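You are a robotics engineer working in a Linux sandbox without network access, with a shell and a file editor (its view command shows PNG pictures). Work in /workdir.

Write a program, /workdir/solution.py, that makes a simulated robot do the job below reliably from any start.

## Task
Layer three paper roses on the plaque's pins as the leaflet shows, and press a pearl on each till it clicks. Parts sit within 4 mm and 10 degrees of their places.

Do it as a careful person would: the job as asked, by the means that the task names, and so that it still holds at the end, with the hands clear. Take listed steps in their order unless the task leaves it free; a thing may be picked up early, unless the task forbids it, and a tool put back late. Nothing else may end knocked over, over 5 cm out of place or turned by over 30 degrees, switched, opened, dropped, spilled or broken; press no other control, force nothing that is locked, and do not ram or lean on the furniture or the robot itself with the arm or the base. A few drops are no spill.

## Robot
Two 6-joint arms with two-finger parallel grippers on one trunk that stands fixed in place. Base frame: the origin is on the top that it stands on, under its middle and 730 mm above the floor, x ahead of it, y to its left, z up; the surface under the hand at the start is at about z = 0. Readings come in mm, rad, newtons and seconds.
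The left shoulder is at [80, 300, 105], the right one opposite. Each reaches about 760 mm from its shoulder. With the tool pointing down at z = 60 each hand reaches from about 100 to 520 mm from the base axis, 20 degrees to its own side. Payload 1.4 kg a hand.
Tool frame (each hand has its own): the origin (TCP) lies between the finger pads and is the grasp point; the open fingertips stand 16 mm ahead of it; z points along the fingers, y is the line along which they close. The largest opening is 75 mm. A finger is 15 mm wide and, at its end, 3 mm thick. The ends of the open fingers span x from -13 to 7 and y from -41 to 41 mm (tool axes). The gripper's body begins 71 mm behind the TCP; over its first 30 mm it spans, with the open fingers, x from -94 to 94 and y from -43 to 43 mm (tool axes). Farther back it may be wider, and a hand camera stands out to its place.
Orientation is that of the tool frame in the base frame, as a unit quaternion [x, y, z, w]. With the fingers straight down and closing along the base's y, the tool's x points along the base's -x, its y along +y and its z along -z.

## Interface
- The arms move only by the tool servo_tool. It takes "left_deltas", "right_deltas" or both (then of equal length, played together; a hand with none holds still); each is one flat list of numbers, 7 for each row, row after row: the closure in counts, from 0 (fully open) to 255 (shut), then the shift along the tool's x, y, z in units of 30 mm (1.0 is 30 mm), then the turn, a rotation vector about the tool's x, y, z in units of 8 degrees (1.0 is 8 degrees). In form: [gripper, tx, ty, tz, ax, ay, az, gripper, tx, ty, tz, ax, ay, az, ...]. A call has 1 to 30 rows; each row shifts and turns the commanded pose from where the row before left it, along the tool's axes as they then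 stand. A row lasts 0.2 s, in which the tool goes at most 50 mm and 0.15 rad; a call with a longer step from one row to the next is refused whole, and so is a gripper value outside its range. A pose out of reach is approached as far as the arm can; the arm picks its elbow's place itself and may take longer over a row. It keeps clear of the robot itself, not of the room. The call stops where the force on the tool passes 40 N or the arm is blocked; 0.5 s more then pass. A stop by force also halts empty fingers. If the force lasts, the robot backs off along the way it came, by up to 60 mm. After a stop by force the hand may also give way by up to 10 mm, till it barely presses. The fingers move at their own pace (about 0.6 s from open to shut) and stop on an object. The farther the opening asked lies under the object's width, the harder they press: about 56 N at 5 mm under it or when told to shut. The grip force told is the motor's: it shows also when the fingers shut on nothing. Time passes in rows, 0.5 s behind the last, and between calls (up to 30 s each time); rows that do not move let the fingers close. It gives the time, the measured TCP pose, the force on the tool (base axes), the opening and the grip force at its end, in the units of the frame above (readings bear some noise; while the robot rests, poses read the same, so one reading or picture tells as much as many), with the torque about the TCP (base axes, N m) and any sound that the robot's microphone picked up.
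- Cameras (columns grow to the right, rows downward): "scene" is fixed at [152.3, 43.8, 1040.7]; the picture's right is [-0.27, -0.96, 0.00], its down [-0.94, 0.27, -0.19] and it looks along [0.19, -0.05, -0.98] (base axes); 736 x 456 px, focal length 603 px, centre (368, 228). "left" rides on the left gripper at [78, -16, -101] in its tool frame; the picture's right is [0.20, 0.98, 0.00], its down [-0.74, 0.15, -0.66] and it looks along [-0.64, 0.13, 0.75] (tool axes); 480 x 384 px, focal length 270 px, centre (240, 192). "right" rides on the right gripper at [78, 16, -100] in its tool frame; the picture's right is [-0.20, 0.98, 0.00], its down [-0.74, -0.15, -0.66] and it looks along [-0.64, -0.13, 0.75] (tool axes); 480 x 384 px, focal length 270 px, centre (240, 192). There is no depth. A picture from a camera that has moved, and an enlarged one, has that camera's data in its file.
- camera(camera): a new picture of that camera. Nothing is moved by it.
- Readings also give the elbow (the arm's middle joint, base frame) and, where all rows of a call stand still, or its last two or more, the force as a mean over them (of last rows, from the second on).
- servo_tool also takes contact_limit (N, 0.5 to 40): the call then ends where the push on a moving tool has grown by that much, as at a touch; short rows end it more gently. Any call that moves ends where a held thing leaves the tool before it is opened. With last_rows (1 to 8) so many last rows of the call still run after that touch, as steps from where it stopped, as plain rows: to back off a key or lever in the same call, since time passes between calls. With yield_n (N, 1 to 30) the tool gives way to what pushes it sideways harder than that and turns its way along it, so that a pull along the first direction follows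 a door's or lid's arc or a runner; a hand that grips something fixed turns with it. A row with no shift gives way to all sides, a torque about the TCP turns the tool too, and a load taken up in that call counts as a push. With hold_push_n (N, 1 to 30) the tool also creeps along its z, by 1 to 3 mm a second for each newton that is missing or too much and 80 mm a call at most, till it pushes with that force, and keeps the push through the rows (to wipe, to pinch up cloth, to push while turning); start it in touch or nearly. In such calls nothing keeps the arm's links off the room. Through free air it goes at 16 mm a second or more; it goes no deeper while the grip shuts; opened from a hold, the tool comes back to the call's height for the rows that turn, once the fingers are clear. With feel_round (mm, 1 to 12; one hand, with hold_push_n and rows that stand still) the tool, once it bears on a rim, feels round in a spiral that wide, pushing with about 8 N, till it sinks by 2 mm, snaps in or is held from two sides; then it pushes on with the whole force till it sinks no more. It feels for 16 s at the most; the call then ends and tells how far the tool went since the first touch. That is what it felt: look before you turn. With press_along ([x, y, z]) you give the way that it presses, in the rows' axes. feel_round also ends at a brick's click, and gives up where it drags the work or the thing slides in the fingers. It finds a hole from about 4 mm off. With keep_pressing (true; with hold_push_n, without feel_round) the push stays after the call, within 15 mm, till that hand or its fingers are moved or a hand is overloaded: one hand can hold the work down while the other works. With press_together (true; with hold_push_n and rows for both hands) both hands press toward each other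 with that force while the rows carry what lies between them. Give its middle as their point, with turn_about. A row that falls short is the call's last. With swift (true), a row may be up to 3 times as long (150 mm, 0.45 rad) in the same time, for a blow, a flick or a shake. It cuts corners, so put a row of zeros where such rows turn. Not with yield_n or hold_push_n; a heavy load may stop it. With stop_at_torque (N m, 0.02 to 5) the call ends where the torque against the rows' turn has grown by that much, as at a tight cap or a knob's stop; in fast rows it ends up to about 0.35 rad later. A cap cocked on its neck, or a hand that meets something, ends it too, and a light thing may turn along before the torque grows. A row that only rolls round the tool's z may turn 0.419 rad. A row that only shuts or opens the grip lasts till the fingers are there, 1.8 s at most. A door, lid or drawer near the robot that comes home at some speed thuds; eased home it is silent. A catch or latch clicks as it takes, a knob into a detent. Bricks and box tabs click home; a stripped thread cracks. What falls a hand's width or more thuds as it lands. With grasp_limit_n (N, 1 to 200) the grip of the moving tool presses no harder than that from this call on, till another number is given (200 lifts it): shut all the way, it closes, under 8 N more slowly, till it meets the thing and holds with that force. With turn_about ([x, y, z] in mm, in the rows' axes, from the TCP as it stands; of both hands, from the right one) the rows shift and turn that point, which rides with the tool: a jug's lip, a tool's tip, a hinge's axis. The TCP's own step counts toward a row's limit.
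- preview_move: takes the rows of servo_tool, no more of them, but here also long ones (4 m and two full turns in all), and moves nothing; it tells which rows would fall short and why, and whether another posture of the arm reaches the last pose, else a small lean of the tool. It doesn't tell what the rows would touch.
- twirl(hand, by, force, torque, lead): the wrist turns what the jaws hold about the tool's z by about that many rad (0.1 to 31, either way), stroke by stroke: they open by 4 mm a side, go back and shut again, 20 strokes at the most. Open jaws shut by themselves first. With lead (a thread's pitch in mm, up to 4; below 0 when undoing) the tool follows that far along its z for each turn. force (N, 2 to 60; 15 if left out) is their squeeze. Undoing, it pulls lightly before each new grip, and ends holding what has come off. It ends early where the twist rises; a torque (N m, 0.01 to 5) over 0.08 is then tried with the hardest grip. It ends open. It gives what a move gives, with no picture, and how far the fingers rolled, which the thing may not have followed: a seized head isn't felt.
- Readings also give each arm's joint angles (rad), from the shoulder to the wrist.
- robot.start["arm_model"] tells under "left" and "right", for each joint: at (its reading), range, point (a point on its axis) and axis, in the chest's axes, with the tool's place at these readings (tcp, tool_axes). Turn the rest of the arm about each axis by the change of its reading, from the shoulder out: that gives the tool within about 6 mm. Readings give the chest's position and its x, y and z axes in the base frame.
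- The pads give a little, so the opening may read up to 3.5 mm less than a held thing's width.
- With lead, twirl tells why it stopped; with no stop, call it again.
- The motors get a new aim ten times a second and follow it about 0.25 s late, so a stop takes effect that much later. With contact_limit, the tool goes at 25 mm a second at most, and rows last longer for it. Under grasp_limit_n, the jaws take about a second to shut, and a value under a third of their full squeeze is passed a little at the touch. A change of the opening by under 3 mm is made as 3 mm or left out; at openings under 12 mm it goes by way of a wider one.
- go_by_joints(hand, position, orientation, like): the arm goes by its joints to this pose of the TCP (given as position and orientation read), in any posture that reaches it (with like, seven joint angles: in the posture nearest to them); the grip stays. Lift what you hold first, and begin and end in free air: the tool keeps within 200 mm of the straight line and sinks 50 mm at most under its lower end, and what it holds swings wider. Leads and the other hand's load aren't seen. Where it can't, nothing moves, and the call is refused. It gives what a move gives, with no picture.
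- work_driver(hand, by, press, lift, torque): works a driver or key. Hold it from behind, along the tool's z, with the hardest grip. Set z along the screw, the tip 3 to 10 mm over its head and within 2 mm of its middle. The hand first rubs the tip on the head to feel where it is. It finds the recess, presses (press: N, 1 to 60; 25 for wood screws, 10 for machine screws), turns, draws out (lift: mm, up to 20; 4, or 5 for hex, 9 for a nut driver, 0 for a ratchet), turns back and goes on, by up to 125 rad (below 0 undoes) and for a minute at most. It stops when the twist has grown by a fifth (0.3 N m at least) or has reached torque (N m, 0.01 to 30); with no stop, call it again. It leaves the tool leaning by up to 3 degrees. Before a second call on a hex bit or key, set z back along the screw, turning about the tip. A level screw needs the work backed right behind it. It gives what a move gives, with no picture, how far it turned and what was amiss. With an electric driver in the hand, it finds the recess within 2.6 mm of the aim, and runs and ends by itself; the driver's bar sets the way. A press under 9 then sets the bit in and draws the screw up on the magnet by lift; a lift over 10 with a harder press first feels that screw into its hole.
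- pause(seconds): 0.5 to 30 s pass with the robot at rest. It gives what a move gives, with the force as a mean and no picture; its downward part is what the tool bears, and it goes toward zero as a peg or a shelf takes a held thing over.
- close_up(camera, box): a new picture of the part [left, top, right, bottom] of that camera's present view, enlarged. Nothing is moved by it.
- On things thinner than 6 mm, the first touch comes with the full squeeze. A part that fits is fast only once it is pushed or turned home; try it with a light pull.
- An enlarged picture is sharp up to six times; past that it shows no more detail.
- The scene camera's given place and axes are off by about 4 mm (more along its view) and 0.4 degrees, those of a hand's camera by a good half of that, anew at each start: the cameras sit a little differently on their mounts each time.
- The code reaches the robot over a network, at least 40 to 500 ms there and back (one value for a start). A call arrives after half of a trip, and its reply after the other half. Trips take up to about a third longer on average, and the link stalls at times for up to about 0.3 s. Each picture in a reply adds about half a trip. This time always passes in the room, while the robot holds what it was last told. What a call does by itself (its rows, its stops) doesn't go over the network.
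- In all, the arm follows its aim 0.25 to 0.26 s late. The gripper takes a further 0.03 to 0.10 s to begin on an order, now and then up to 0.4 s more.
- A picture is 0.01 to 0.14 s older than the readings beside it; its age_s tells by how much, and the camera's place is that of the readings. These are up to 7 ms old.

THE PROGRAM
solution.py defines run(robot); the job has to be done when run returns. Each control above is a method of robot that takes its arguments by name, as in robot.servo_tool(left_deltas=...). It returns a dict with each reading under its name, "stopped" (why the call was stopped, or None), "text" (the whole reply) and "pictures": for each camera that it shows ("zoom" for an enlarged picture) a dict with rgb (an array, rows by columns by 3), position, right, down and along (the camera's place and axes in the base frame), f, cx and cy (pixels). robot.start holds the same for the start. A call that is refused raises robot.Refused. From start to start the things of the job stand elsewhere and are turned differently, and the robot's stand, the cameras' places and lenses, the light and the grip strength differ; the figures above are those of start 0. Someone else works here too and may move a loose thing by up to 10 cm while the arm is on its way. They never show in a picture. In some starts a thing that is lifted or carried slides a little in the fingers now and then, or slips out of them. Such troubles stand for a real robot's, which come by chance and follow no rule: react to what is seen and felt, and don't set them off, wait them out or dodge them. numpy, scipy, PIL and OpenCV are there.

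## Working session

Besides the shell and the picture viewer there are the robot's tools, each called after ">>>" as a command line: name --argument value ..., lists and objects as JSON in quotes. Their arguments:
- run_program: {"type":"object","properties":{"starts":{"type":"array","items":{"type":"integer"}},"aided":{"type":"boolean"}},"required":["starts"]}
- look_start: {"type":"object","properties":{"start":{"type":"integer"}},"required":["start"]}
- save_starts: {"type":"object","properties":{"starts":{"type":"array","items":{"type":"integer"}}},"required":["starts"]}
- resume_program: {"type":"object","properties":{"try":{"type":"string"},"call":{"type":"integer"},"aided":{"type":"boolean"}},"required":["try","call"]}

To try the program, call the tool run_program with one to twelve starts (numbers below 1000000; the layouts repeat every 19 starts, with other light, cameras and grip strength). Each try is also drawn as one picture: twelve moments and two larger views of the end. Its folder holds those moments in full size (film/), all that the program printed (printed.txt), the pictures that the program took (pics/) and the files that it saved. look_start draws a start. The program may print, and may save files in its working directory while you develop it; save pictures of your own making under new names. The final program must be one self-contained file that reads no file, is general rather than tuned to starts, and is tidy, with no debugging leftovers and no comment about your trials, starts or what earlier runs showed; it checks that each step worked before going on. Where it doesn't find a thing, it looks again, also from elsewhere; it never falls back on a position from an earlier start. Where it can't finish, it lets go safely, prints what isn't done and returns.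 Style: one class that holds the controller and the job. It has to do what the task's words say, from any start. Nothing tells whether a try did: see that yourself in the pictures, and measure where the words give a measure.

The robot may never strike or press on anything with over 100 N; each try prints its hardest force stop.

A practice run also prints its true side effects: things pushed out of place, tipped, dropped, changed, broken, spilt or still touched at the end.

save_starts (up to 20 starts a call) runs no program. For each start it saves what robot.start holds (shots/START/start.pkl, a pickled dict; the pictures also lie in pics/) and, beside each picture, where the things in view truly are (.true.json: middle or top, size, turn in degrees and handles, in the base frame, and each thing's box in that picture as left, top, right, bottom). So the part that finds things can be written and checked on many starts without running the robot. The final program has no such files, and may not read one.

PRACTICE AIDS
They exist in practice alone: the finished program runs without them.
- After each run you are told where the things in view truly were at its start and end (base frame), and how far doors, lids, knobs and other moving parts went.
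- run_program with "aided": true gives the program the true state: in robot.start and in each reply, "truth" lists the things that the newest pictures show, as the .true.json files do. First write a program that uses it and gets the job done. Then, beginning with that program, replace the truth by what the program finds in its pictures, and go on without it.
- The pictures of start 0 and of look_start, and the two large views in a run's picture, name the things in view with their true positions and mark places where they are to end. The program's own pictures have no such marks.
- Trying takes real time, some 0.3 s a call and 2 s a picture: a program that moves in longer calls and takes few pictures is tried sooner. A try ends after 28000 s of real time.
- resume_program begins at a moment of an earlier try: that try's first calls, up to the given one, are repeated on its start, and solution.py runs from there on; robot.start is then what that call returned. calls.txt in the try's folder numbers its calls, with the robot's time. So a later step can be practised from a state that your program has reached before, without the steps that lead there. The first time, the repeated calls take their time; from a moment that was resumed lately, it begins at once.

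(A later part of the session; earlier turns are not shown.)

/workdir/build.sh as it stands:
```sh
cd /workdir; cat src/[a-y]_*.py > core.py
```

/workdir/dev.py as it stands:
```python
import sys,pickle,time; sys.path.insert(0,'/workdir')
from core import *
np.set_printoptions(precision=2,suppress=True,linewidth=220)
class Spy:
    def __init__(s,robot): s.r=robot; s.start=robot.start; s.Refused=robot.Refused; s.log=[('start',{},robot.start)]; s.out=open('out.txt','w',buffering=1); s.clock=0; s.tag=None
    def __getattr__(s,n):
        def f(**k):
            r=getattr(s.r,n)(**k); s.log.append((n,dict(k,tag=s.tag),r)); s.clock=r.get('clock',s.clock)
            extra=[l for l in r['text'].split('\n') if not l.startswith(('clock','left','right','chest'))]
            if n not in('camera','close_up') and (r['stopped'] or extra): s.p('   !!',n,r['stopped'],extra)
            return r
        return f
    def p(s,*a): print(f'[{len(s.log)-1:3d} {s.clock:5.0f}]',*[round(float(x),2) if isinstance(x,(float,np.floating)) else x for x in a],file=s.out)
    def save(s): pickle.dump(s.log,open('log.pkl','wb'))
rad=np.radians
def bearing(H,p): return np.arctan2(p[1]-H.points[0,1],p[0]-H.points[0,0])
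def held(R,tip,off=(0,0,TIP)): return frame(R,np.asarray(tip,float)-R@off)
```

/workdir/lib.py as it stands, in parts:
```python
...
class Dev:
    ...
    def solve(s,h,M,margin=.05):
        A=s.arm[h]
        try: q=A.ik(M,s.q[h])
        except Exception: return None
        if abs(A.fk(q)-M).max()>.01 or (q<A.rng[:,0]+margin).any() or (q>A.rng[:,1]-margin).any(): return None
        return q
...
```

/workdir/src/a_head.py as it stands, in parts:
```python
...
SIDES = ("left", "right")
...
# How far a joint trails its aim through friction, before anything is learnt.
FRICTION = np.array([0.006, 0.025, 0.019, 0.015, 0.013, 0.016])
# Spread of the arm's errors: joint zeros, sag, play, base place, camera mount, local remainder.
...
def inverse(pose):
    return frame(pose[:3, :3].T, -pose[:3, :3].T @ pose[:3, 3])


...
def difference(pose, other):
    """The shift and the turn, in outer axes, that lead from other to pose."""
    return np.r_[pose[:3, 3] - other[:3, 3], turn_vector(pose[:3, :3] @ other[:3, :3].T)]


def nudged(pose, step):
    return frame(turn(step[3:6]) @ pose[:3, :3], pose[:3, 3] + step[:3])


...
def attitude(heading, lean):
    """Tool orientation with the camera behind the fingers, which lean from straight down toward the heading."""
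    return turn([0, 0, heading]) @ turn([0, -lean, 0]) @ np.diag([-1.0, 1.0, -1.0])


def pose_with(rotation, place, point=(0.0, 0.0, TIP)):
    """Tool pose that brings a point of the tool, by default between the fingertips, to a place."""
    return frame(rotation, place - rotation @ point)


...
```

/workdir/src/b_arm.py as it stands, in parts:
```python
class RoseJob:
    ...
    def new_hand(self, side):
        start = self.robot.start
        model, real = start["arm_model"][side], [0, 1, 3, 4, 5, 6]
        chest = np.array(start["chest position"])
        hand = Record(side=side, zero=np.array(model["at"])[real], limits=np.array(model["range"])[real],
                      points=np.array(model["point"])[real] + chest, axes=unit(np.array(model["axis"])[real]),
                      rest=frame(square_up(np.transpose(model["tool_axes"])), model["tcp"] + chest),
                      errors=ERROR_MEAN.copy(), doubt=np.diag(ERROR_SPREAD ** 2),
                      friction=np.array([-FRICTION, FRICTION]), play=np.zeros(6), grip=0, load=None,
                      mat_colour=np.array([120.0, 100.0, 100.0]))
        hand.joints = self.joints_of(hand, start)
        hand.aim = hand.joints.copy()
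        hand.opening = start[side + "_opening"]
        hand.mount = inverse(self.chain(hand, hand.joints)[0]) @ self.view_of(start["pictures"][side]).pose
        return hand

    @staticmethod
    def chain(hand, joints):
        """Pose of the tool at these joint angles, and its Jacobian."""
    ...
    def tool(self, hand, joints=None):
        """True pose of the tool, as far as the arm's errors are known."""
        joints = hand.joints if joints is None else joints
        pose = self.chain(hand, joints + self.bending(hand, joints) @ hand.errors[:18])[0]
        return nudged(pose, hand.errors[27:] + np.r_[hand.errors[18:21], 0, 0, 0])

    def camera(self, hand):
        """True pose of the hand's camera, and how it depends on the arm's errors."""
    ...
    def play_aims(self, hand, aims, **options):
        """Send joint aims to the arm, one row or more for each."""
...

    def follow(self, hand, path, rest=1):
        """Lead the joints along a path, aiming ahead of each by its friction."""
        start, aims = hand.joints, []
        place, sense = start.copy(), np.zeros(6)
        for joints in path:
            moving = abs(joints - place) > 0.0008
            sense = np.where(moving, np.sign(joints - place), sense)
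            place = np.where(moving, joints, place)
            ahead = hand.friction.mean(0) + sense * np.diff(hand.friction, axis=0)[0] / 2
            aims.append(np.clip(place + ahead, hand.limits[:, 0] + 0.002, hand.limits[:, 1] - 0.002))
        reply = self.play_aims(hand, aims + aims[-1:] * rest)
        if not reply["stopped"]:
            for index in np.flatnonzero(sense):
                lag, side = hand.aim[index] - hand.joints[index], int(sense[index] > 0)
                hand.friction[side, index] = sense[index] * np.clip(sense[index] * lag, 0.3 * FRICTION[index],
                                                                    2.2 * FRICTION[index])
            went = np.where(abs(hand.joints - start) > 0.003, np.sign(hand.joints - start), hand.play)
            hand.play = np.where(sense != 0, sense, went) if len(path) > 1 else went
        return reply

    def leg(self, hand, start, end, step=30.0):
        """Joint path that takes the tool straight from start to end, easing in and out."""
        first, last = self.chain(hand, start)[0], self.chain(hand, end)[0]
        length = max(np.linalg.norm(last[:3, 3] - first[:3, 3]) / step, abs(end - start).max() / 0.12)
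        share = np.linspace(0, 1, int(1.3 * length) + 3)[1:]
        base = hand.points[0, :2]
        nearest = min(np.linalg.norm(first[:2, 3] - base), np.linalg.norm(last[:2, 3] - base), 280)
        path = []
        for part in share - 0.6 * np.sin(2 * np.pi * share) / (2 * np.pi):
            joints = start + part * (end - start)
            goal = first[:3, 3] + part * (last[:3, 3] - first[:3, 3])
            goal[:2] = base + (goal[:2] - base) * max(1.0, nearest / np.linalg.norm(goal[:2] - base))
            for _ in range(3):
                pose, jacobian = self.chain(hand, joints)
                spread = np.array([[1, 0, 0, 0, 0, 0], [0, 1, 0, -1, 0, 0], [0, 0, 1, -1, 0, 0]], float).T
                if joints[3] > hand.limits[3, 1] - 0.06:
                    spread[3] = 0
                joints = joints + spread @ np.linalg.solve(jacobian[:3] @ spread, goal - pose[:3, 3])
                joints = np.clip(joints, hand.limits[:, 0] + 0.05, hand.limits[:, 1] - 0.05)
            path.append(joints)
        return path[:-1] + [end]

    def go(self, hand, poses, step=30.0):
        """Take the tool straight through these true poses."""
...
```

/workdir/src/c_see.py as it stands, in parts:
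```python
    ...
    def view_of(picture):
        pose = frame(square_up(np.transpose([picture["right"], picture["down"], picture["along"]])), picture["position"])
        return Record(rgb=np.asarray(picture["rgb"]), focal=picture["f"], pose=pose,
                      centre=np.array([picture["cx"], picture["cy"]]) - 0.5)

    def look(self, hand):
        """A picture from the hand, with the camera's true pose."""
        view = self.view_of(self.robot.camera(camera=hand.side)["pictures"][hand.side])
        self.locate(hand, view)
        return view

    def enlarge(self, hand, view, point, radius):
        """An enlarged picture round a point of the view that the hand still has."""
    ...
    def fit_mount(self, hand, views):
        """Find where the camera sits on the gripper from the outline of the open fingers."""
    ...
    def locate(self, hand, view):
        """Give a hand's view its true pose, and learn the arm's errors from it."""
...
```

View /workdir/tmp/a.png

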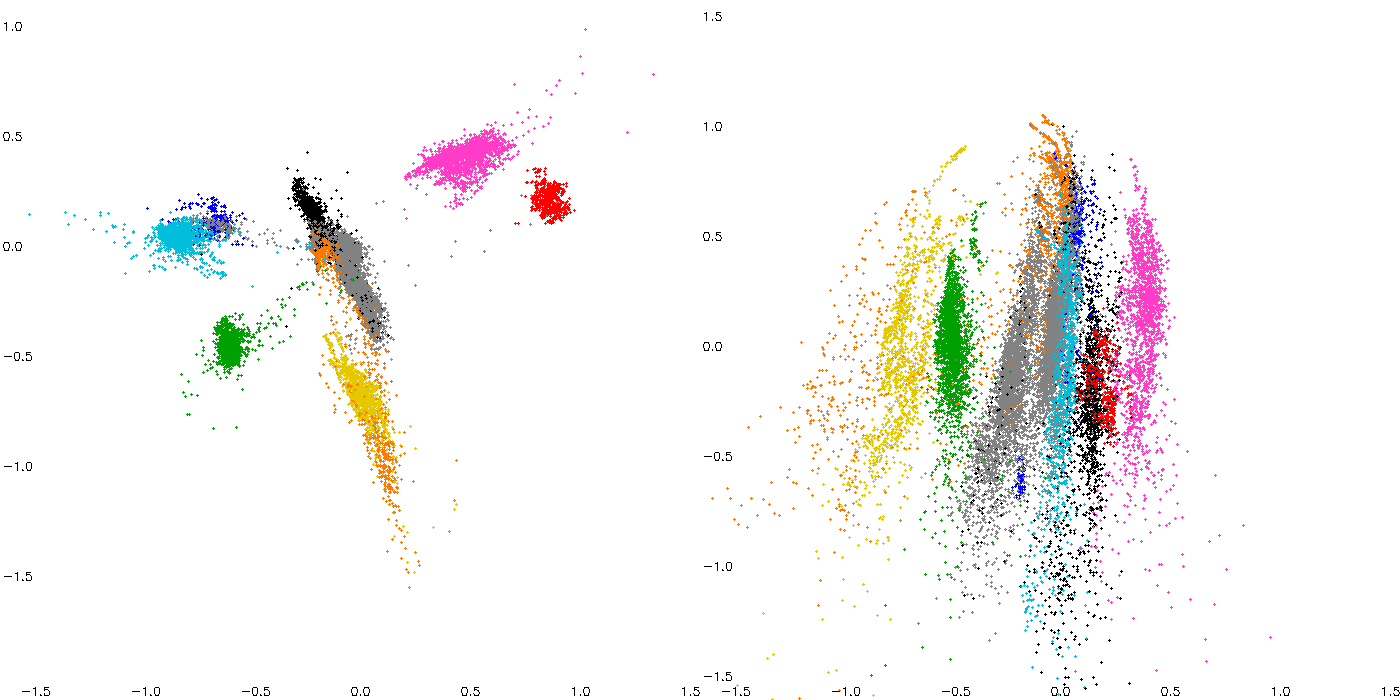

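```bash
cd /workdir; python - <<'E'
s=open('src/b_arm.py').read()
a=s.index("    def follow(self"); b=s.index("    def leg(self")
s=s[:a]+'''    def follow(self, hand, path):
        """Lead the joints along a path, aiming ahead of each by its friction, and leave them slack at its end."""
        start, aims = hand.joints, []
        place, sense = start.copy(), np.zeros(6)
        middle, half = hand.friction.mean(0), np.diff(hand.friction, axis=0)[0] / 2
        for joints in path:
            moving = abs(joints - place) > 0.0008
            sense = np.where(moving, np.sign(joints - place), sense)
            place = np.where(moving, joints, place)
            aims.append(place + middle + sense * half + hand.stuck * (hand.stuck * sense > 0))
        aims = np.clip(aims + aims[-1:] * 2 + [place + middle], *(hand.limits + [0.002, -0.002]).T)
        reply = self.play_aims(hand, aims)
        went = hand.joints - start
        stayed = (abs(went) < 0.0012) & (abs(place - start) < 0.02)
        hand.stuck = np.where(stayed, np.clip(hand.stuck * (hand.stuck * sense >= 0) + 0.15 * sense * FRICTION,
                                              -0.6 * FRICTION, 0.6 * FRICTION), 0)
        for index in np.flatnonzero(sense * ~stayed):
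            lag = np.clip(sense[index] * (aims[-2, index] - hand.joints[index]), 0.4 * FRICTION[index], 1.7 * FRICTION[index])
            side = int(sense[index] > 0)
            hand.friction[side, index] += 0.25 * (sense[index] * lag - hand.friction[side, index])
        hand.play = np.where(sense * ~stayed != 0, sense, hand.play)
        return reply

'''+s[b:]
s=s.replace("play=np.zeros(6),","play=np.zeros(6), stuck=np.zeros(6),")
s=s.replace("friction=np.array([-FRICTION, FRICTION])","friction=np.array([-FRICTION, FRICTION]) + FRICTION_BIAS")
s=s.replace("""        hand.mount = inverse(self.chain(hand, hand.joints)[0]) @ self.view_of(start["pictures"][side]).pose
""","""        hand.mount = inverse(self.chain(hand, hand.joints)[0]) @ self.view_of(start["pictures"][side]).pose
        hand.told_mount = hand.mount
""")
open('src/b_arm.py','w').write(s)
s=open('src/a_head.py').read()
s=s.replace("FRICTION = np.array([0.006, 0.025, 0.019, 0.015, 0.013, 0.016])","FRICTION = np.array([0.006, 0.023, 0.019, 0.015, 0.012, 0.015])\nFRICTION_BIAS = np.array([0.0, -0.005, 0.002, -0.001, 0.0, 0.0])")
open('src/a_head.py','w').write(s)
s=open('src/c_see.py').read()
s=s.replace("""        view = self.view_of(self.robot.camera(camera=hand.side)["pictures"][hand.side])
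""","""        view = self.view_of(self.robot.camera(camera=hand.side)["pictures"][hand.side])
        pose, jacobian = self.chain(hand, hand.joints)
        hand.joints = hand.joints + np.linalg.solve(jacobian, difference(view.pose @ inverse(hand.told_mount), pose))
""")
open('src/c_see.py','w').write(s)
E
sh build.sh
cat > solution.py <<'E'
import sys; sys.path.insert(0,'/workdir')
from dev import *
def run(robot):
    S=Spy(robot); J=RoseJob(S); p=S.p
    try: body(S,J,p)
    finally: S.save()
def polar(H,r,az,z,lean,head=0):
    s=1 if H.side=='left' else -1; a=s*rad(az)
    return pose_with(attitude(a+s*rad(head),rad(lean)),np.r_[H.points[0,:2]+r*np.array([np.cos(a),np.sin(a)]),z])
def body(S,J,p):
    truth=[t for t in S.start['truth'] if 'layer' in t['name'] or 'pearl' in t['name']] if isinstance(S.start['truth'],list) else S.start['truth']
    for side in SIDES:
        H=J.hands[side]; v=J.view_of(S.start['pictures'][side]); J.fit_mount(H,[v]); J.locate(H,v); S.tag='survey'
        for a in ((360,-20,115,0),(370,-45,115,0),(210,-65,115,-8),(140,-35,100,-10),(140,25,110,-5),(250,15,135,0)):
            J.go(H,[polar(H,*a)]); v=J.look(H); p(side,a,len(v.on_grid),H.errors[18:21])
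        J.go(H,[polar(H,170,20,170,15)])
    S.tag='scene'; S.camera(camera='scene')
    odd=[t for t in truth if 'pearl' in t['name'] or t['tilt']>2]+[t for t in truth if 'small' in t['name']][:1]
    for side in SIDES:
        H=J.hands[side]
        for t in odd:
            P=np.array(t['centre'])+[*H.errors[18:20],0]
            if (P[1]>0)!=(side=='left'): continue
            S.tag=('hover',t['name'],tuple(t['centre']),t['tilt']); R=attitude(bearing(H,P),0); here=J.tool(H)
            try:
                J.go(H,[nudged(here,np.r_[0,0,max(0,105-here[2,3]),0,0,0]),pose_with(R,np.r_[P[:2],95]),pose_with(R,np.r_[P[:2],50])]); v=J.look(H); J.enlarge(H,v,P,30)
            except Unfinished: p('far',P)
        here=J.tool(H); J.go(H,[nudged(here,np.r_[0,0,max(0,115-here[2,3]),0,0,0]),polar(H,170,20,170,15)])
E
```

```text
(no output)
```

>>> run_program --starts '[0,2,6,8,10,11,12,13,17,18]' --aided true

```text
start 0: the program ran to its end; ended at 86 s after 47 calls; force stops 0; side effects: none; picture: runs/012_start0/film.png
truly, at the start (base frame, mm): green leaf layer middle [537.0, 308.0, 16.0], turned 82.0 degrees; green leaf layer middle [245.0, -120.0, 16.0], turned -76.0 degrees; green leaf layer middle [509.0, -179.0, 16.0], turned 47.0 degrees; large pink petal layer middle [297.0, -294.0, 16.0], turned -161.0 degrees; large yellow petal layer middle [202.0, 199.0, 8.0], turned -14.0 degrees; large teal petal layer middle [348.0, 222.0, 16.0], turned -129.0 degrees; medium pink petal layer middle [532.0, 214.0, 16.0], turned -20.0 degrees; medium yellow petal layer middle [213.0, 92.0, 12.0], turned -54.0 degrees; medium teal petal layer middle [358.0, 305.0, 16.0], turned 12.0 degrees; small pink petal layer middle [497.0, -79.0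, 16.0], turned -170.0 degrees; small yellow petal layer middle [443.0, 249.0, 16.0], turned 72.0 degrees; small teal petal layer middle [393.0, -162.0, 16.0], turned 145.0 degrees; pearl cap middle [449.0, 158.0, 16.0], turned -16.0 degrees; pearl cap middle [347.0, -123.0, 16.0], turned 122.0 degrees; pearl cap middle [423.0, 104.0, 16.0], turned 19.0 degrees; teal t-shirt middle [338.0, -450.0, 33.0], its own corners (two of the hem, then the upper outer ends) [[259.0, -397.0, 2.0], [434.0, -377.0, 5.0], [405.0, -445.0, 1.0], [316.0, -453.0, 1.0]], the middle of its top edge [402.0, -467.0, 2.0], 18% lying open
truly, at the end (base frame, mm): green leaf layer middle [537.0, 308.0, 16.0], turned 82.0 degrees; green leaf layer middle [245.0, -120.0, 16.0], turned -76.0 degrees; green leaf layer middle [509.0, -179.0, 16.0], turned 47.0 degrees; large pink petal layer middle [297.0, -294.0, 16.0], turned -161.0 degrees; large yellow petal layer middle [202.0, 199.0, 8.0], turned -14.0 degrees; large teal petal layer middle [348.0, 222.0, 16.0], turned -129.0 degrees; medium pink petal layer middle [532.0, 214.0, 16.0], turned -20.0 degrees; medium yellow petal layer middle [213.0, 92.0, 12.0], turned -54.0 degrees; medium teal petal layer middle [358.0, 305.0, 16.0], turned 12.0 degrees; small pink petal layer middle [497.0, -79.0, 16.0], turned -170.0 degrees; small yellow petal layer middle [443.0, 249.0, 16.0], turned 72.0 degrees; small teal petal layer middle [393.0, -162.0, 16.0], turned 145.0 degrees; pearl cap middle [449.0, 158.0, 16.0], turned -16.0 degrees; pearl cap middle [347.0, -123.0, 16.0], turned 122.0 degrees; pearl cap middle [423.0, 104.0, 16.0], turned 19.0 degrees; teal t-shirt middle [338.0, -450.0, 33.0], its own corners (two of the hem, then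 the upper outer ends) [[259.0, -397.0, 2.0], [434.0, -377.0, 5.0], [405.0, -445.0, 1.0], [316.0, -453.0, 1.0]], the middle of its top edge [402.0, -467.0, 2.0], 18% lying open

start 2: the program ran to its end; ended at 93 s after 44 calls; force stops 0; side effects: none; picture: runs/012_start2/film.png
truly, at the start (base frame, mm): green leaf layer middle [356.0, 396.0, 16.0], turned 73.0 degrees; green leaf layer middle [489.0, -238.0, 16.0], turned -65.0 degrees; green leaf layer middle [432.0, -145.0, 16.0], turned -134.0 degrees; large pink petal layer middle [226.0, -63.0, 16.0], turned 15.0 degrees; large yellow petal layer middle [211.0, 215.0, 11.0], turned 60.0 degrees; large teal petal layer middle [501.0, 252.0, 16.0], turned 25.0 degrees; medium pink petal layer middle [411.0, 256.0, 16.0], turned -76.0 degrees; medium yellow petal layer middle [353.0, -212.0, 16.0], turned 21.0 degrees; medium teal petal layer middle [233.0, 348.0, 16.0], turned -8.0 degrees; small pink petal layer middle [481.0, -72.0, 16.0], turned -174.0 degrees; small yellow petal layer middle [448.0, 115.0, 16.0], turned -64.0 degrees; small teal petal layer middle [410.0, 197.0, 16.0], turned -173.0 degrees; pearl cap middle [535.0, 80.0, 16.0], turned 65.0 degrees; pearl cap middle [521.0, -30.0, 16.0], turned -163.0 degrees; pearl cap middle [534.0, 116.0, 16.0], turned 150.0 degrees; teal t-shirt middle [338.0, -450.0, 33.0], its own corners (two of the hem, then the upper outer ends) [[259.0, -397.0, 2.0], [434.0, -377.0, 5.0], [405.0, -445.0, 1.0], [316.0, -453.0, 1.0]], the middle of its top edge [402.0, -467.0, 2.0], 18% lying open
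truly, at the end (base frame, mm): green leaf layer middle [356.0, 396.0, 16.0], turned 73.0 degrees; green leaf layer middle [489.0, -238.0, 16.0], turned -65.0 degrees; green leaf layer middle [432.0, -145.0, 16.0], turned -134.0 degrees; large pink petal layer middle [226.0, -63.0, 16.0], turned 15.0 degrees; large yellow petal layer middle [211.0, 215.0, 11.0], turned 60.0 degrees; large teal petal layer middle [501.0, 252.0, 16.0], turned 25.0 degrees; medium pink petal layer middle [411.0, 256.0, 16.0], turned -76.0 degrees; medium yellow petal layer middle [353.0, -212.0, 16.0], turned 21.0 degrees; medium teal petal layer middle [233.0, 348.0, 16.0], turned -8.0 degrees; small pink petal layer middle [481.0, -72.0, 16.0], turned -174.0 degrees; small yellow petal layer middle [448.0, 115.0, 16.0], turned -64.0 degrees; small teal petal layer middle [410.0, 197.0, 16.0], turned -173.0 degrees; pearl cap middle [535.0, 80.0, 16.0], turned 65.0 degrees; pearl cap middle [521.0, -30.0, 16.0], turned -163.0 degrees; pearl cap middle [534.0, 116.0, 16.0], turned 150.0 degrees; teal t-shirt middle [338.0, -450.0, 33.0], its own corners (two of the hem, then the upper outer ends) [[259.0, -397.0, 2.0], [434.0, -377.0, 5.0], [405.0, -445.0, 1.0], [316.0, -453.0, 1.0]], the middle of its top edge [402.0, -467.0, 2.0], 18% lying open

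start 6: the program ran to its end; ended at 104 s after 44 calls; force stops 0; side effects: none; picture: runs/012_start6/film.png
truly, at the start (base frame, mm): green leaf layer middle [180.0, -213.0, 16.0], turned 51.0 degrees; green leaf layer middle [408.0, -89.0, 16.0], turned -46.0 degrees; large pink petal layer middle [338.0, -258.0, 16.0], turned -139.0 degrees; large yellow petal layer middle [266.0, 470.0, 16.0], turned 14.0 degrees; large teal petal layer middle [414.0, 120.0, 16.0], turned 113.0 degrees; medium pink petal layer middle [256.0, 315.0, 16.0], turned 133.0 degrees; medium yellow petal layer middle [420.0, -177.0, 16.0], turned 67.0 degrees; medium teal petal layer middle [354.0, 380.0, 16.0], turned -128.0 degrees; small pink petal layer middle [423.0, 184.0, 16.0], turned -111.0 degrees; small yellow petal layer middle [330.0, 227.0, 16.0], turned 4.0 degrees; small teal petal layer middle [289.0, -131.0, 16.0], turned 167.0 degrees; pearl cap middle [414.0, -5.0, 16.0], turned 140.0 degrees; pearl cap middle [331.0, -61.0, 16.0], turned 139.0 degrees; pearl cap middle [426.0, 277.0, 16.0], turned 73.0 degrees; wooden heart middle [399.0, -360.0, 9.0], turned -75.0 degrees; teal t-shirt middle [238.0, -400.0, 33.0], its own corners (two of the hem, then the upper outer ends) [[159.0, -347.0, 2.0], [334.0, -327.0, 5.0], [305.0, -395.0, 1.0], [216.0, -403.0, 1.0]], the middle of its top edge [302.0, -417.0, 2.0], 18% lying open
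truly, at the end (base frame, mm): green leaf layer middle [408.0, -89.0, 16.0], turned -46.0 degrees; large pink petal layer middle [338.0, -258.0, 16.0], turned -139.0 degrees; large yellow petal layer middle [266.0, 470.0, 16.0], turned 14.0 degrees; large teal petal layer middle [414.0, 120.0, 16.0], turned 113.0 degrees; medium pink petal layer middle [256.0, 315.0, 16.0], turned 133.0 degrees; medium yellow petal layer middle [420.0, -177.0, 16.0], turned 67.0 degrees; medium teal petal layer middle [354.0, 380.0, 16.0], turned -128.0 degrees; small pink petal layer middle [423.0, 184.0, 16.0], turned -111.0 degrees; small yellow petal layer middle [330.0, 227.0, 16.0], turned 4.0 degrees; small teal petal layer middle [289.0, -131.0, 16.0], turned 167.0 degrees; pearl cap middle [414.0, -5.0, 16.0], turned 140.0 degrees; pearl cap middle [331.0, -61.0, 16.0], turned 139.0 degrees; pearl cap middle [426.0, 277.0, 16.0], turned 73.0 degrees; teal t-shirt middle [238.0, -400.0, 33.0], its own corners (two of the hem, then the upper outer ends) [[159.0, -347.0, 2.0], [334.0, -327.0, 5.0], [305.0, -395.0, 1.0], [216.0, -403.0, 1.0]], the middle of its top edge [302.0, -417.0, 2.0], 18% lying open; wooden heart middle [399.0, -360.0, 9.0], turned -75.0 degrees; wall plaque middle [230.0, 100.0, 31.0], turned -90.0 degrees

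start 8: the program ran to its end; ended at 91 s after 44 calls; force stops 0; side effects: none; picture: runs/012_start8/film.png
truly, at the start (base frame, mm): green leaf layer middle [455.0, -90.0, 16.0], turned 164.0 degrees; large pink petal layer middle [495.0, -229.0, 16.0], turned 82.0 degrees; large yellow petal layer middle [257.0, 281.0, 16.0], turned 124.0 degrees; large teal petal layer middle [420.0, 329.0, 16.0], turned 7.0 degrees; medium pink petal layer middle [525.0, 320.0, 16.0], turned -61.0 degrees; medium yellow petal layer middle [347.0, -258.0, 16.0], turned -169.0 degrees; medium teal petal layer middle [326.0, 490.0, 9.0], turned -104.0 degrees; small pink petal layer middle [526.0, -116.0, 16.0], turned -141.0 degrees; small yellow petal layer middle [420.0, 168.0, 16.0], turned 80.0 degrees; small teal petal layer middle [470.0, 106.0, 16.0], turned 103.0 degrees; pearl cap middle [459.0, 225.0, 16.0], turned -40.0 degrees; pearl cap middle [526.0, 247.0, 16.0], turned -29.0 degrees; pearl cap middle [431.0, 25.0, 16.0], turned 92.0 degrees; teal t-shirt middle [338.0, -400.0, 33.0], its own corners (two of the hem, then the upper outer ends) [[259.0, -347.0, 2.0], [434.0, -327.0, 5.0], [405.0, -395.0, 1.0], [316.0, -403.0, 1.0]], the middle of its top edge [402.0, -417.0, 2.0], 18% lying open; wooden heart middle [499.0, -360.0, 9.0], turned -75.0 degrees; brown project board middle [380.0, 100.0, 5.0], turned -90.0 degrees
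truly, at the end (base frame, mm): green leaf layer middle [190.0, 430.0, 7.0], turned 72.0 degrees; green leaf layer middle [282.0, -221.0, 16.0], turned 89.0 degrees; green leaf layer middle [455.0, -90.0, 16.0], turned 164.0 degrees; large pink petal layer middle [495.0, -229.0, 16.0], turned 82.0 degrees; large yellow petal layer middle [257.0, 281.0, 16.0], turned 124.0 degrees; large teal petal layer middle [420.0, 329.0, 16.0], turned 7.0 degrees; medium pink petal layer middle [525.0, 320.0, 16.0], turned -61.0 degrees; medium yellow petal layer middle [347.0, -258.0, 16.0], turned -169.0 degrees; medium teal petal layer middle [326.0, 490.0, 9.0], turned -104.0 degrees; small pink petal layer middle [526.0, -116.0, 16.0], turned -141.0 degrees; small yellow petal layer middle [420.0, 168.0, 16.0], turned 80.0 degrees; small teal petal layer middle [470.0, 106.0, 16.0], turned 103.0 degrees; pearl cap middle [459.0, 225.0, 16.0], turned -40.0 degrees; pearl cap middle [526.0, 247.0, 16.0], turned -29.0 degrees; pearl cap middle [431.0, 25.0, 16.0], turned 92.0 degrees; teal t-shirt middle [338.0, -400.0, 33.0], its own corners (two of the hem, then the upper outer ends) [[259.0, -347.0, 2.0], [434.0, -327.0, 5.0], [405.0, -395.0, 1.0], [316.0, -403.0, 1.0]], the middle of its top edge [402.0, -417.0, 2.0], 18% lying open

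start 10: the program ran to its end; ended at 79 s after 41 calls; force stops 0; side effects: none; picture: runs/012_start10/film.png
truly, at the start (base frame, mm): green leaf layer middle [414.0, 242.0, 16.0], turned 48.0 degrees; green leaf layer middle [373.0, -440.0, 16.0], turned 33.0 degrees; green leaf layer middle [393.0, -268.0, 16.0], turned -58.0 degrees; large pink petal layer middle [470.0, -374.0, 16.0], turned 141.0 degrees; large yellow petal layer middle [185.0, 193.0, 7.0], turned 39.0 degrees; large teal petal layer middle [530.0, 80.0, 16.0], turned -177.0 degrees; medium pink petal layer middle [447.0, 74.0, 16.0], turned -13.0 degrees; medium yellow petal layer middle [232.0, -257.0, 16.0], turned -56.0 degrees; medium teal petal layer middle [531.0, 144.0, 16.0], turned -21.0 degrees; small pink petal layer middle [427.0, -103.0, 16.0], turned -68.0 degrees; small yellow petal layer middle [477.0, -58.0, 16.0], turned 162.0 degrees; small teal petal layer middle [505.0, -217.0, 16.0], turned 64.0 degrees; pearl cap middle [559.0, -283.0, 9.0], turned -28.0 degrees; pearl cap middle [530.0, -179.0, 16.0], turned 137.0 degrees; pearl cap middle [488.0, 129.0, 16.0], turned 1.0 degrees; brown project board middle [380.0, -100.0, 5.0], turned -90.0 degrees
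truly, at the end (base frame, mm): green leaf layer middle [414.0, 242.0, 16.0], turned 48.0 degrees; green leaf layer middle [373.0, -440.0, 16.0], turned 33.0 degrees; green leaf layer middle [393.0, -268.0, 16.0], turned -58.0 degrees; large pink petal layer middle [470.0, -374.0, 16.0], turned 141.0 degrees; large yellow petal layer middle [185.0, 193.0, 7.0], turned 39.0 degrees; large teal petal layer middle [530.0, 80.0, 16.0], turned -177.0 degrees; medium pink petal layer middle [447.0, 74.0, 16.0], turned -13.0 degrees; medium yellow petal layer middle [232.0, -257.0, 16.0], turned -56.0 degrees; medium teal petal layer middle [531.0, 144.0, 16.0], turned -21.0 degrees; small pink petal layer middle [427.0, -103.0, 16.0], turned -68.0 degrees; small yellow petal layer middle [477.0, -58.0, 16.0], turned 162.0 degrees; small teal petal layer middle [505.0, -217.0, 16.0], turned 64.0 degrees; pearl cap middle [559.0, -283.0, 9.0], turned -28.0 degrees; pearl cap middle [530.0, -179.0, 16.0], turned 137.0 degrees; pearl cap middle [488.0, 129.0, 16.0], turned 1.0 degrees; teal t-shirt middle [338.0, -600.0, 33.0], its own corners (two of the hem, then the upper outer ends) [[259.0, -547.0, 2.0], [434.0, -527.0, 5.0], [405.0, -595.0, 1.0], [316.0, -603.0, 1.0]], the middle of its top edge [402.0, -617.0, 2.0], 18% lying open

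start 11: the program ran to its end; ended at 88 s after 47 calls; force stops 0; side effects: none; picture: runs/012_start11/film.png
truly, at the start (base frame, mm): green leaf layer middle [292.0, 303.0, 16.0], turned -154.0 degrees; green leaf layer middle [380.0, -192.0, 16.0], turned 10.0 degrees; green leaf layer middle [498.0, -40.0, 16.0], turned -46.0 degrees; large pink petal layer middle [473.0, -209.0, 16.0], turned -124.0 degrees; large yellow petal layer middle [481.0, 431.0, 16.0], turned -133.0 degrees; large teal petal layer middle [460.0, 295.0, 16.0], turned -176.0 degrees; medium pink petal layer middle [387.0, 278.0, 16.0], turned 157.0 degrees; medium yellow petal layer middle [210.0, 204.0, 11.0], turned 27.0 degrees; medium teal petal layer middle [261.0, 475.0, 16.0], turned -85.0 degrees; small pink petal layer middle [479.0, 114.0, 16.0], turned 45.0 degrees; small yellow petal layer middle [548.0, 243.0, 10.0], turned 93.0 degrees; small teal petal layer middle [391.0, -116.0, 16.0], turned 91.0 degrees; pearl cap middle [447.0, 70.0, 16.0], turned -141.0 degrees; pearl cap middle [507.0, 236.0, 16.0], turned -2.0 degrees; pearl cap middle [498.0, 180.0, 16.0], turned 31.0 degrees; teal t-shirt middle [338.0, -400.0, 33.0], its own corners (two of the hem, then the upper outer ends) [[259.0, -347.0, 2.0], [434.0, -327.0, 5.0], [405.0, -395.0, 1.0], [316.0, -403.0, 1.0]], the middle of its top edge [402.0, -417.0, 2.0], 18% lying open
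truly, at the end (base frame, mm): green leaf layer middle [292.0, 303.0, 16.0], turned -154.0 degrees; green leaf layer middle [380.0, -192.0, 16.0], turned 10.0 degrees; green leaf layer middle [498.0, -40.0, 16.0], turned -46.0 degrees; large pink petal layer middle [473.0, -209.0, 16.0], turned -124.0 degrees; large yellow petal layer middle [481.0, 431.0, 16.0], turned -133.0 degrees; large teal petal layer middle [460.0, 295.0, 16.0], turned -176.0 degrees; medium pink petal layer middle [387.0, 278.0, 16.0], turned 157.0 degrees; medium yellow petal layer middle [210.0, 204.0, 11.0], turned 27.0 degrees; medium teal petal layer middle [261.0, 475.0, 16.0], turned -85.0 degrees; small pink petal layer middle [479.0, 114.0, 16.0], turned 45.0 degrees; small yellow petal layer middle [548.0, 243.0, 10.0], turned 93.0 degrees; small teal petal layer middle [391.0, -116.0, 16.0], turned 91.0 degrees; pearl cap middle [447.0, 70.0, 16.0], turned -141.0 degrees; pearl cap middle [507.0, 236.0, 16.0], turned -2.0 degrees; pearl cap middle [498.0, 180.0, 16.0], turned 31.0 degrees; teal t-shirt middle [338.0, -400.0, 33.0], its own corners (two of the hem, then the upper outer ends) [[259.0, -347.0, 2.0], [434.0, -327.0, 5.0], [405.0, -395.0, 1.0], [316.0, -403.0, 1.0]], the middle of its top edge [402.0, -417.0, 2.0], 18% lying open

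start 12: the program ran to its end; ended at 98 s after 50 calls; force stops 0; side effects: none; picture: runs/012_start12/film.png
truly, at the start (base frame, mm): green leaf layer middle [417.0, 291.0, 11.0], turned -153.0 degrees; green leaf layer middle [208.0, -82.0, 11.0], turned -100.0 degrees; green leaf layer middle [458.0, -249.0, 16.0], turned -84.0 degrees; large pink petal layer middle [413.0, -366.0, 16.0], turned 83.0 degrees; large yellow petal layer middle [308.0, 58.0, 16.0], turned -98.0 degrees; large teal petal layer middle [451.0, 17.0, 16.0], turned 76.0 degrees; medium pink petal layer middle [510.0, -122.0, 16.0], turned 16.0 degrees; medium yellow petal layer middle [474.0, -344.0, 16.0], turned 92.0 degrees; medium teal petal layer middle [531.0, 152.0, 16.0], turned 159.0 degrees; small pink petal layer middle [537.0, 1.0, 16.0], turned -124.0 degrees; small yellow petal layer middle [376.0, 76.0, 16.0], turned -150.0 degrees; small teal petal layer middle [509.0, -187.0, 16.0], turned -66.0 degrees; pearl cap middle [420.0, 76.0, 16.0], turned 178.0 degrees; pearl cap middle [529.0, -285.0, 16.0], turned 111.0 degrees; pearl cap middle [436.0, -142.0, 16.0], turned -162.0 degrees; brown project board middle [380.0, -100.0, 5.0], turned -90.0 degrees
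truly, at the end (base frame, mm): green leaf layer middle [208.0, -82.0, 11.0], turned -100.0 degrees; green leaf layer middle [458.0, -249.0, 16.0], turned -84.0 degrees; large pink petal layer middle [413.0, -366.0, 16.0], turned 83.0 degrees; large yellow petal layer middle [308.0, 58.0, 16.0], turned -98.0 degrees; large teal petal layer middle [451.0, 17.0, 16.0], turned 76.0 degrees; medium pink petal layer middle [510.0, -122.0, 16.0], turned 16.0 degrees; medium yellow petal layer middle [474.0, -344.0, 16.0], turned 92.0 degrees; medium teal petal layer middle [531.0, 152.0, 16.0], turned 159.0 degrees; small pink petal layer middle [537.0, 1.0, 16.0], turned -124.0 degrees; small yellow petal layer middle [376.0, 76.0, 16.0], turned -150.0 degrees; small teal petal layer middle [509.0, -187.0, 16.0], turned -66.0 degrees; pearl cap middle [420.0, 76.0, 16.0], turned 178.0 degrees; pearl cap middle [529.0, -285.0, 16.0], turned 111.0 degrees; pearl cap middle [436.0, -142.0, 16.0], turned -162.0 degrees; teal t-shirt middle [338.0, -600.0, 33.0], its own corners (two of the hem, then the upper outer ends) [[259.0, -547.0, 2.0], [434.0, -527.0, 5.0], [405.0, -595.0, 1.0], [316.0, -603.0, 1.0]], the middle of its top edge [402.0, -617.0, 2.0], 18% lying open; wall plaque middle [330.0, -100.0, 31.0], turned -90.0 degrees

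start 13: the program ran to its end; ended at 74 s after 41 calls; force stops 0; side effects: none; picture: runs/012_start13/film.png
truly, at the start (base frame, mm): green leaf layer middle [465.0, 201.0, 16.0], turned -3.0 degrees; green leaf layer middle [309.0, -355.0, 16.0], turned -117.0 degrees; green leaf layer middle [471.0, -307.0, 16.0], turned -29.0 degrees; large pink petal layer middle [140.0, -208.0, 7.0], turned -169.0 degrees; large yellow petal layer middle [185.0, 162.0, 7.0], turned -160.0 degrees; large teal petal layer middle [480.0, 88.0, 16.0], turned 65.0 degrees; medium pink petal layer middle [387.0, 118.0, 16.0], turned -129.0 degrees; medium yellow petal layer middle [513.0, -407.0, 16.0], turned 30.0 degrees; medium teal petal layer middle [340.0, 274.0, 16.0], turned 140.0 degrees; small pink petal layer middle [508.0, -144.0, 16.0], turned -156.0 degrees; small yellow petal layer middle [459.0, -164.0, 16.0], turned 3.0 degrees; small teal petal layer middle [342.0, -258.0, 16.0], turned 1.0 degrees; pearl cap middle [427.0, -48.0, 16.0], turned -176.0 degrees; pearl cap middle [465.0, -212.0, 16.0], turned -101.0 degrees; pearl cap middle [549.0, -314.0, 7.0], turned -135.0 degrees; brown project board middle [380.0, -100.0, 5.0], turned -90.0 degrees
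truly, at the end (base frame, mm): green leaf layer middle [465.0, 201.0, 16.0], turned -3.0 degrees; green leaf layer middle [309.0, -355.0, 16.0], turned -117.0 degrees; green leaf layer middle [471.0, -307.0, 16.0], turned -29.0 degrees; large pink petal layer middle [140.0, -208.0, 7.0], turned -169.0 degrees; large teal petal layer middle [480.0, 88.0, 16.0], turned 65.0 degrees; medium pink petal layer middle [387.0, 118.0, 16.0], turned -129.0 degrees; medium yellow petal layer middle [513.0, -407.0, 16.0], turned 30.0 degrees; medium teal petal layer middle [340.0, 274.0, 16.0], turned 140.0 degrees; small pink petal layer middle [508.0, -144.0, 16.0], turned -156.0 degrees; small yellow petal layer middle [459.0, -164.0, 16.0], turned 3.0 degrees; small teal petal layer middle [342.0, -258.0, 16.0], turned 1.0 degrees; pearl cap middle [427.0, -48.0, 16.0], turned -176.0 degrees; pearl cap middle [465.0, -212.0, 16.0], turned -101.0 degrees; pearl cap middle [549.0, -314.0, 7.0], turned -135.0 degrees; teal t-shirt middle [338.0, -600.0, 33.0], its own corners (two of the hem, then the upper outer ends) [[259.0, -547.0, 2.0], [434.0, -527.0, 5.0], [405.0, -595.0, 1.0], [316.0, -603.0, 1.0]], the middle of its top edge [402.0, -617.0, 2.0], 18% lying open; wall plaque middle [330.0, -100.0, 31.0], turned -90.0 degrees

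start 17: the program ran to its end; ended at 85 s after 44 calls; force stops 0; side effects: none; picture: runs/012_start17/film.png
truly, at the start (base frame, mm): green leaf layer middle [297.0, 240.0, 16.0], turned 175.0 degrees; green leaf layer middle [346.0, -318.0, 16.0], turned -167.0 degrees; green leaf layer middle [455.0, -240.0, 16.0], turned 164.0 degrees; large pink petal layer middle [462.0, -352.0, 16.0], turned 9.0 degrees; large yellow petal layer middle [373.0, 293.0, 16.0], turned -164.0 degrees; large teal petal layer middle [461.0, 122.0, 16.0], turned 131.0 degrees; medium pink petal layer middle [528.0, -14.0, 16.0], turned -94.0 degrees; medium yellow petal layer middle [210.0, -131.0, 11.0], turned -29.0 degrees; medium teal petal layer middle [202.0, 88.0, 7.0], turned 32.0 degrees; small pink petal layer middle [455.0, -88.0, 16.0], turned 164.0 degrees; small yellow petal layer middle [537.0, 61.0, 16.0], turned -167.0 degrees; small teal petal layer middle [360.0, -235.0, 16.0], turned -136.0 degrees; pearl cap middle [451.0, -45.0, 16.0], turned -40.0 degrees; pearl cap middle [553.0, -194.0, 7.0], turned 13.0 degrees; pearl cap middle [523.0, -68.0, 16.0], turned -65.0 degrees; wooden heart middle [499.0, -510.0, 9.0], turned -75.0 degrees
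truly, at the end (base frame, mm): green leaf layer middle [297.0, 240.0, 16.0], turned 175.0 degrees; green leaf layer middle [346.0, -318.0, 16.0], turned -167.0 degrees; green leaf layer middle [455.0, -240.0, 16.0], turned 164.0 degrees; large pink petal layer middle [462.0, -352.0, 16.0], turned 9.0 degrees; large yellow petal layer middle [373.0, 293.0, 16.0], turned -164.0 degrees; large teal petal layer middle [461.0, 122.0, 16.0], turned 131.0 degrees; medium pink petal layer middle [528.0, -14.0, 16.0], turned -94.0 degrees; medium yellow petal layer middle [210.0, -131.0, 11.0], turned -29.0 degrees; medium teal petal layer middle [202.0, 88.0, 7.0], turned 32.0 degrees; small pink petal layer middle [455.0, -88.0, 16.0], turned 164.0 degrees; small yellow petal layer middle [537.0, 61.0, 16.0], turned -167.0 degrees; small teal petal layer middle [360.0, -235.0, 16.0], turned -136.0 degrees; pearl cap middle [451.0, -45.0, 16.0], turned -40.0 degrees; pearl cap middle [553.0, -194.0, 7.0], turned 13.0 degrees; pearl cap middle [523.0, -68.0, 16.0], turned -65.0 degrees; teal t-shirt middle [338.0, -550.0, 33.0], its own corners (two of the hem, then the upper outer ends) [[259.0, -497.0, 2.0], [434.0, -477.0, 5.0], [405.0, -545.0, 1.0], [316.0, -553.0, 1.0]], the middle of its top edge [402.0, -567.0, 2.0], 18% lying open

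start 18: the program ran to its end; ended at 116 s after 54 calls; force stops 0; side effects: none; picture: runs/012_start18/film.png
truly, at the start (base frame, mm): green leaf layer middle [441.0, 389.0, 12.0], turned -169.0 degrees; green leaf layer middle [201.0, -94.0, 8.0], turned -69.0 degrees; green leaf layer middle [476.0, -133.0, 16.0], turned 80.0 degrees; large pink petal layer middle [446.0, -262.0, 16.0], turned 86.0 degrees; large yellow petal layer middle [212.0, 330.0, 12.0], turned -108.0 degrees; large teal petal layer middle [496.0, 223.0, 16.0], turned -36.0 degrees; medium pink petal layer middle [374.0, 228.0, 16.0], turned 109.0 degrees; medium yellow petal layer middle [210.0, 70.0, 9.0], turned 69.0 degrees; medium teal petal layer middle [234.0, 159.0, 16.0], turned 43.0 degrees; small pink petal layer middle [526.0, 159.0, 16.0], turned -178.0 degrees; small yellow petal layer middle [482.0, 119.0, 16.0], turned -49.0 degrees; pearl cap middle [503.0, 12.0, 16.0], turned 104.0 degrees; pearl cap middle [425.0, 145.0, 16.0], turned 78.0 degrees; pearl cap middle [555.0, -20.0, 9.0], turned -5.0 degrees; wooden heart middle [499.0, -460.0, 9.0], turned -75.0 degrees; teal t-shirt middle [338.0, -500.0, 33.0], its own corners (two of the hem, then the upper outer ends) [[259.0, -447.0, 2.0], [434.0, -427.0, 5.0], [405.0, -495.0, 1.0], [316.0, -503.0, 1.0]], the middle of its top edge [402.0, -517.0, 2.0], 18% lying open
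truly, at the end (base frame, mm): green leaf layer middle [441.0, 389.0, 12.0], turned -169.0 degrees; green leaf layer middle [201.0, -94.0, 8.0], turned -69.0 degrees; green leaf layer middle [476.0, -133.0, 16.0], turned 80.0 degrees; large pink petal layer middle [446.0, -262.0, 16.0], turned 86.0 degrees; large yellow petal layer middle [212.0, 330.0, 12.0], turned -108.0 degrees; large teal petal layer middle [496.0, 223.0, 16.0], turned -36.0 degrees; medium pink petal layer middle [374.0, 228.0, 16.0], turned 109.0 degrees; medium yellow petal layer middle [210.0, 70.0, 9.0], turned 69.0 degrees; medium teal petal layer middle [234.0, 159.0, 16.0], turned 43.0 degrees; small pink petal layer middle [526.0, 159.0, 16.0], turned -178.0 degrees; small yellow petal layer middle [482.0, 119.0, 16.0], turned -49.0 degrees; small teal petal layer middle [497.0, -207.0, 16.0], turned -41.0 degrees; pearl cap middle [503.0, 12.0, 16.0], turned 104.0 degrees; pearl cap middle [425.0, 145.0, 16.0], turned 78.0 degrees; pearl cap middle [555.0, -20.0, 9.0], turned -5.0 degrees; teal t-shirt middle [338.0, -500.0, 33.0], its own corners (two of the hem, then the upper outer ends) [[259.0, -447.0, 2.0], [434.0, -427.0, 5.0], [405.0, -495.0, 1.0], [316.0, -503.0, 1.0]], the middle of its top edge [402.0, -517.0, 2.0], 18% lying open
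```

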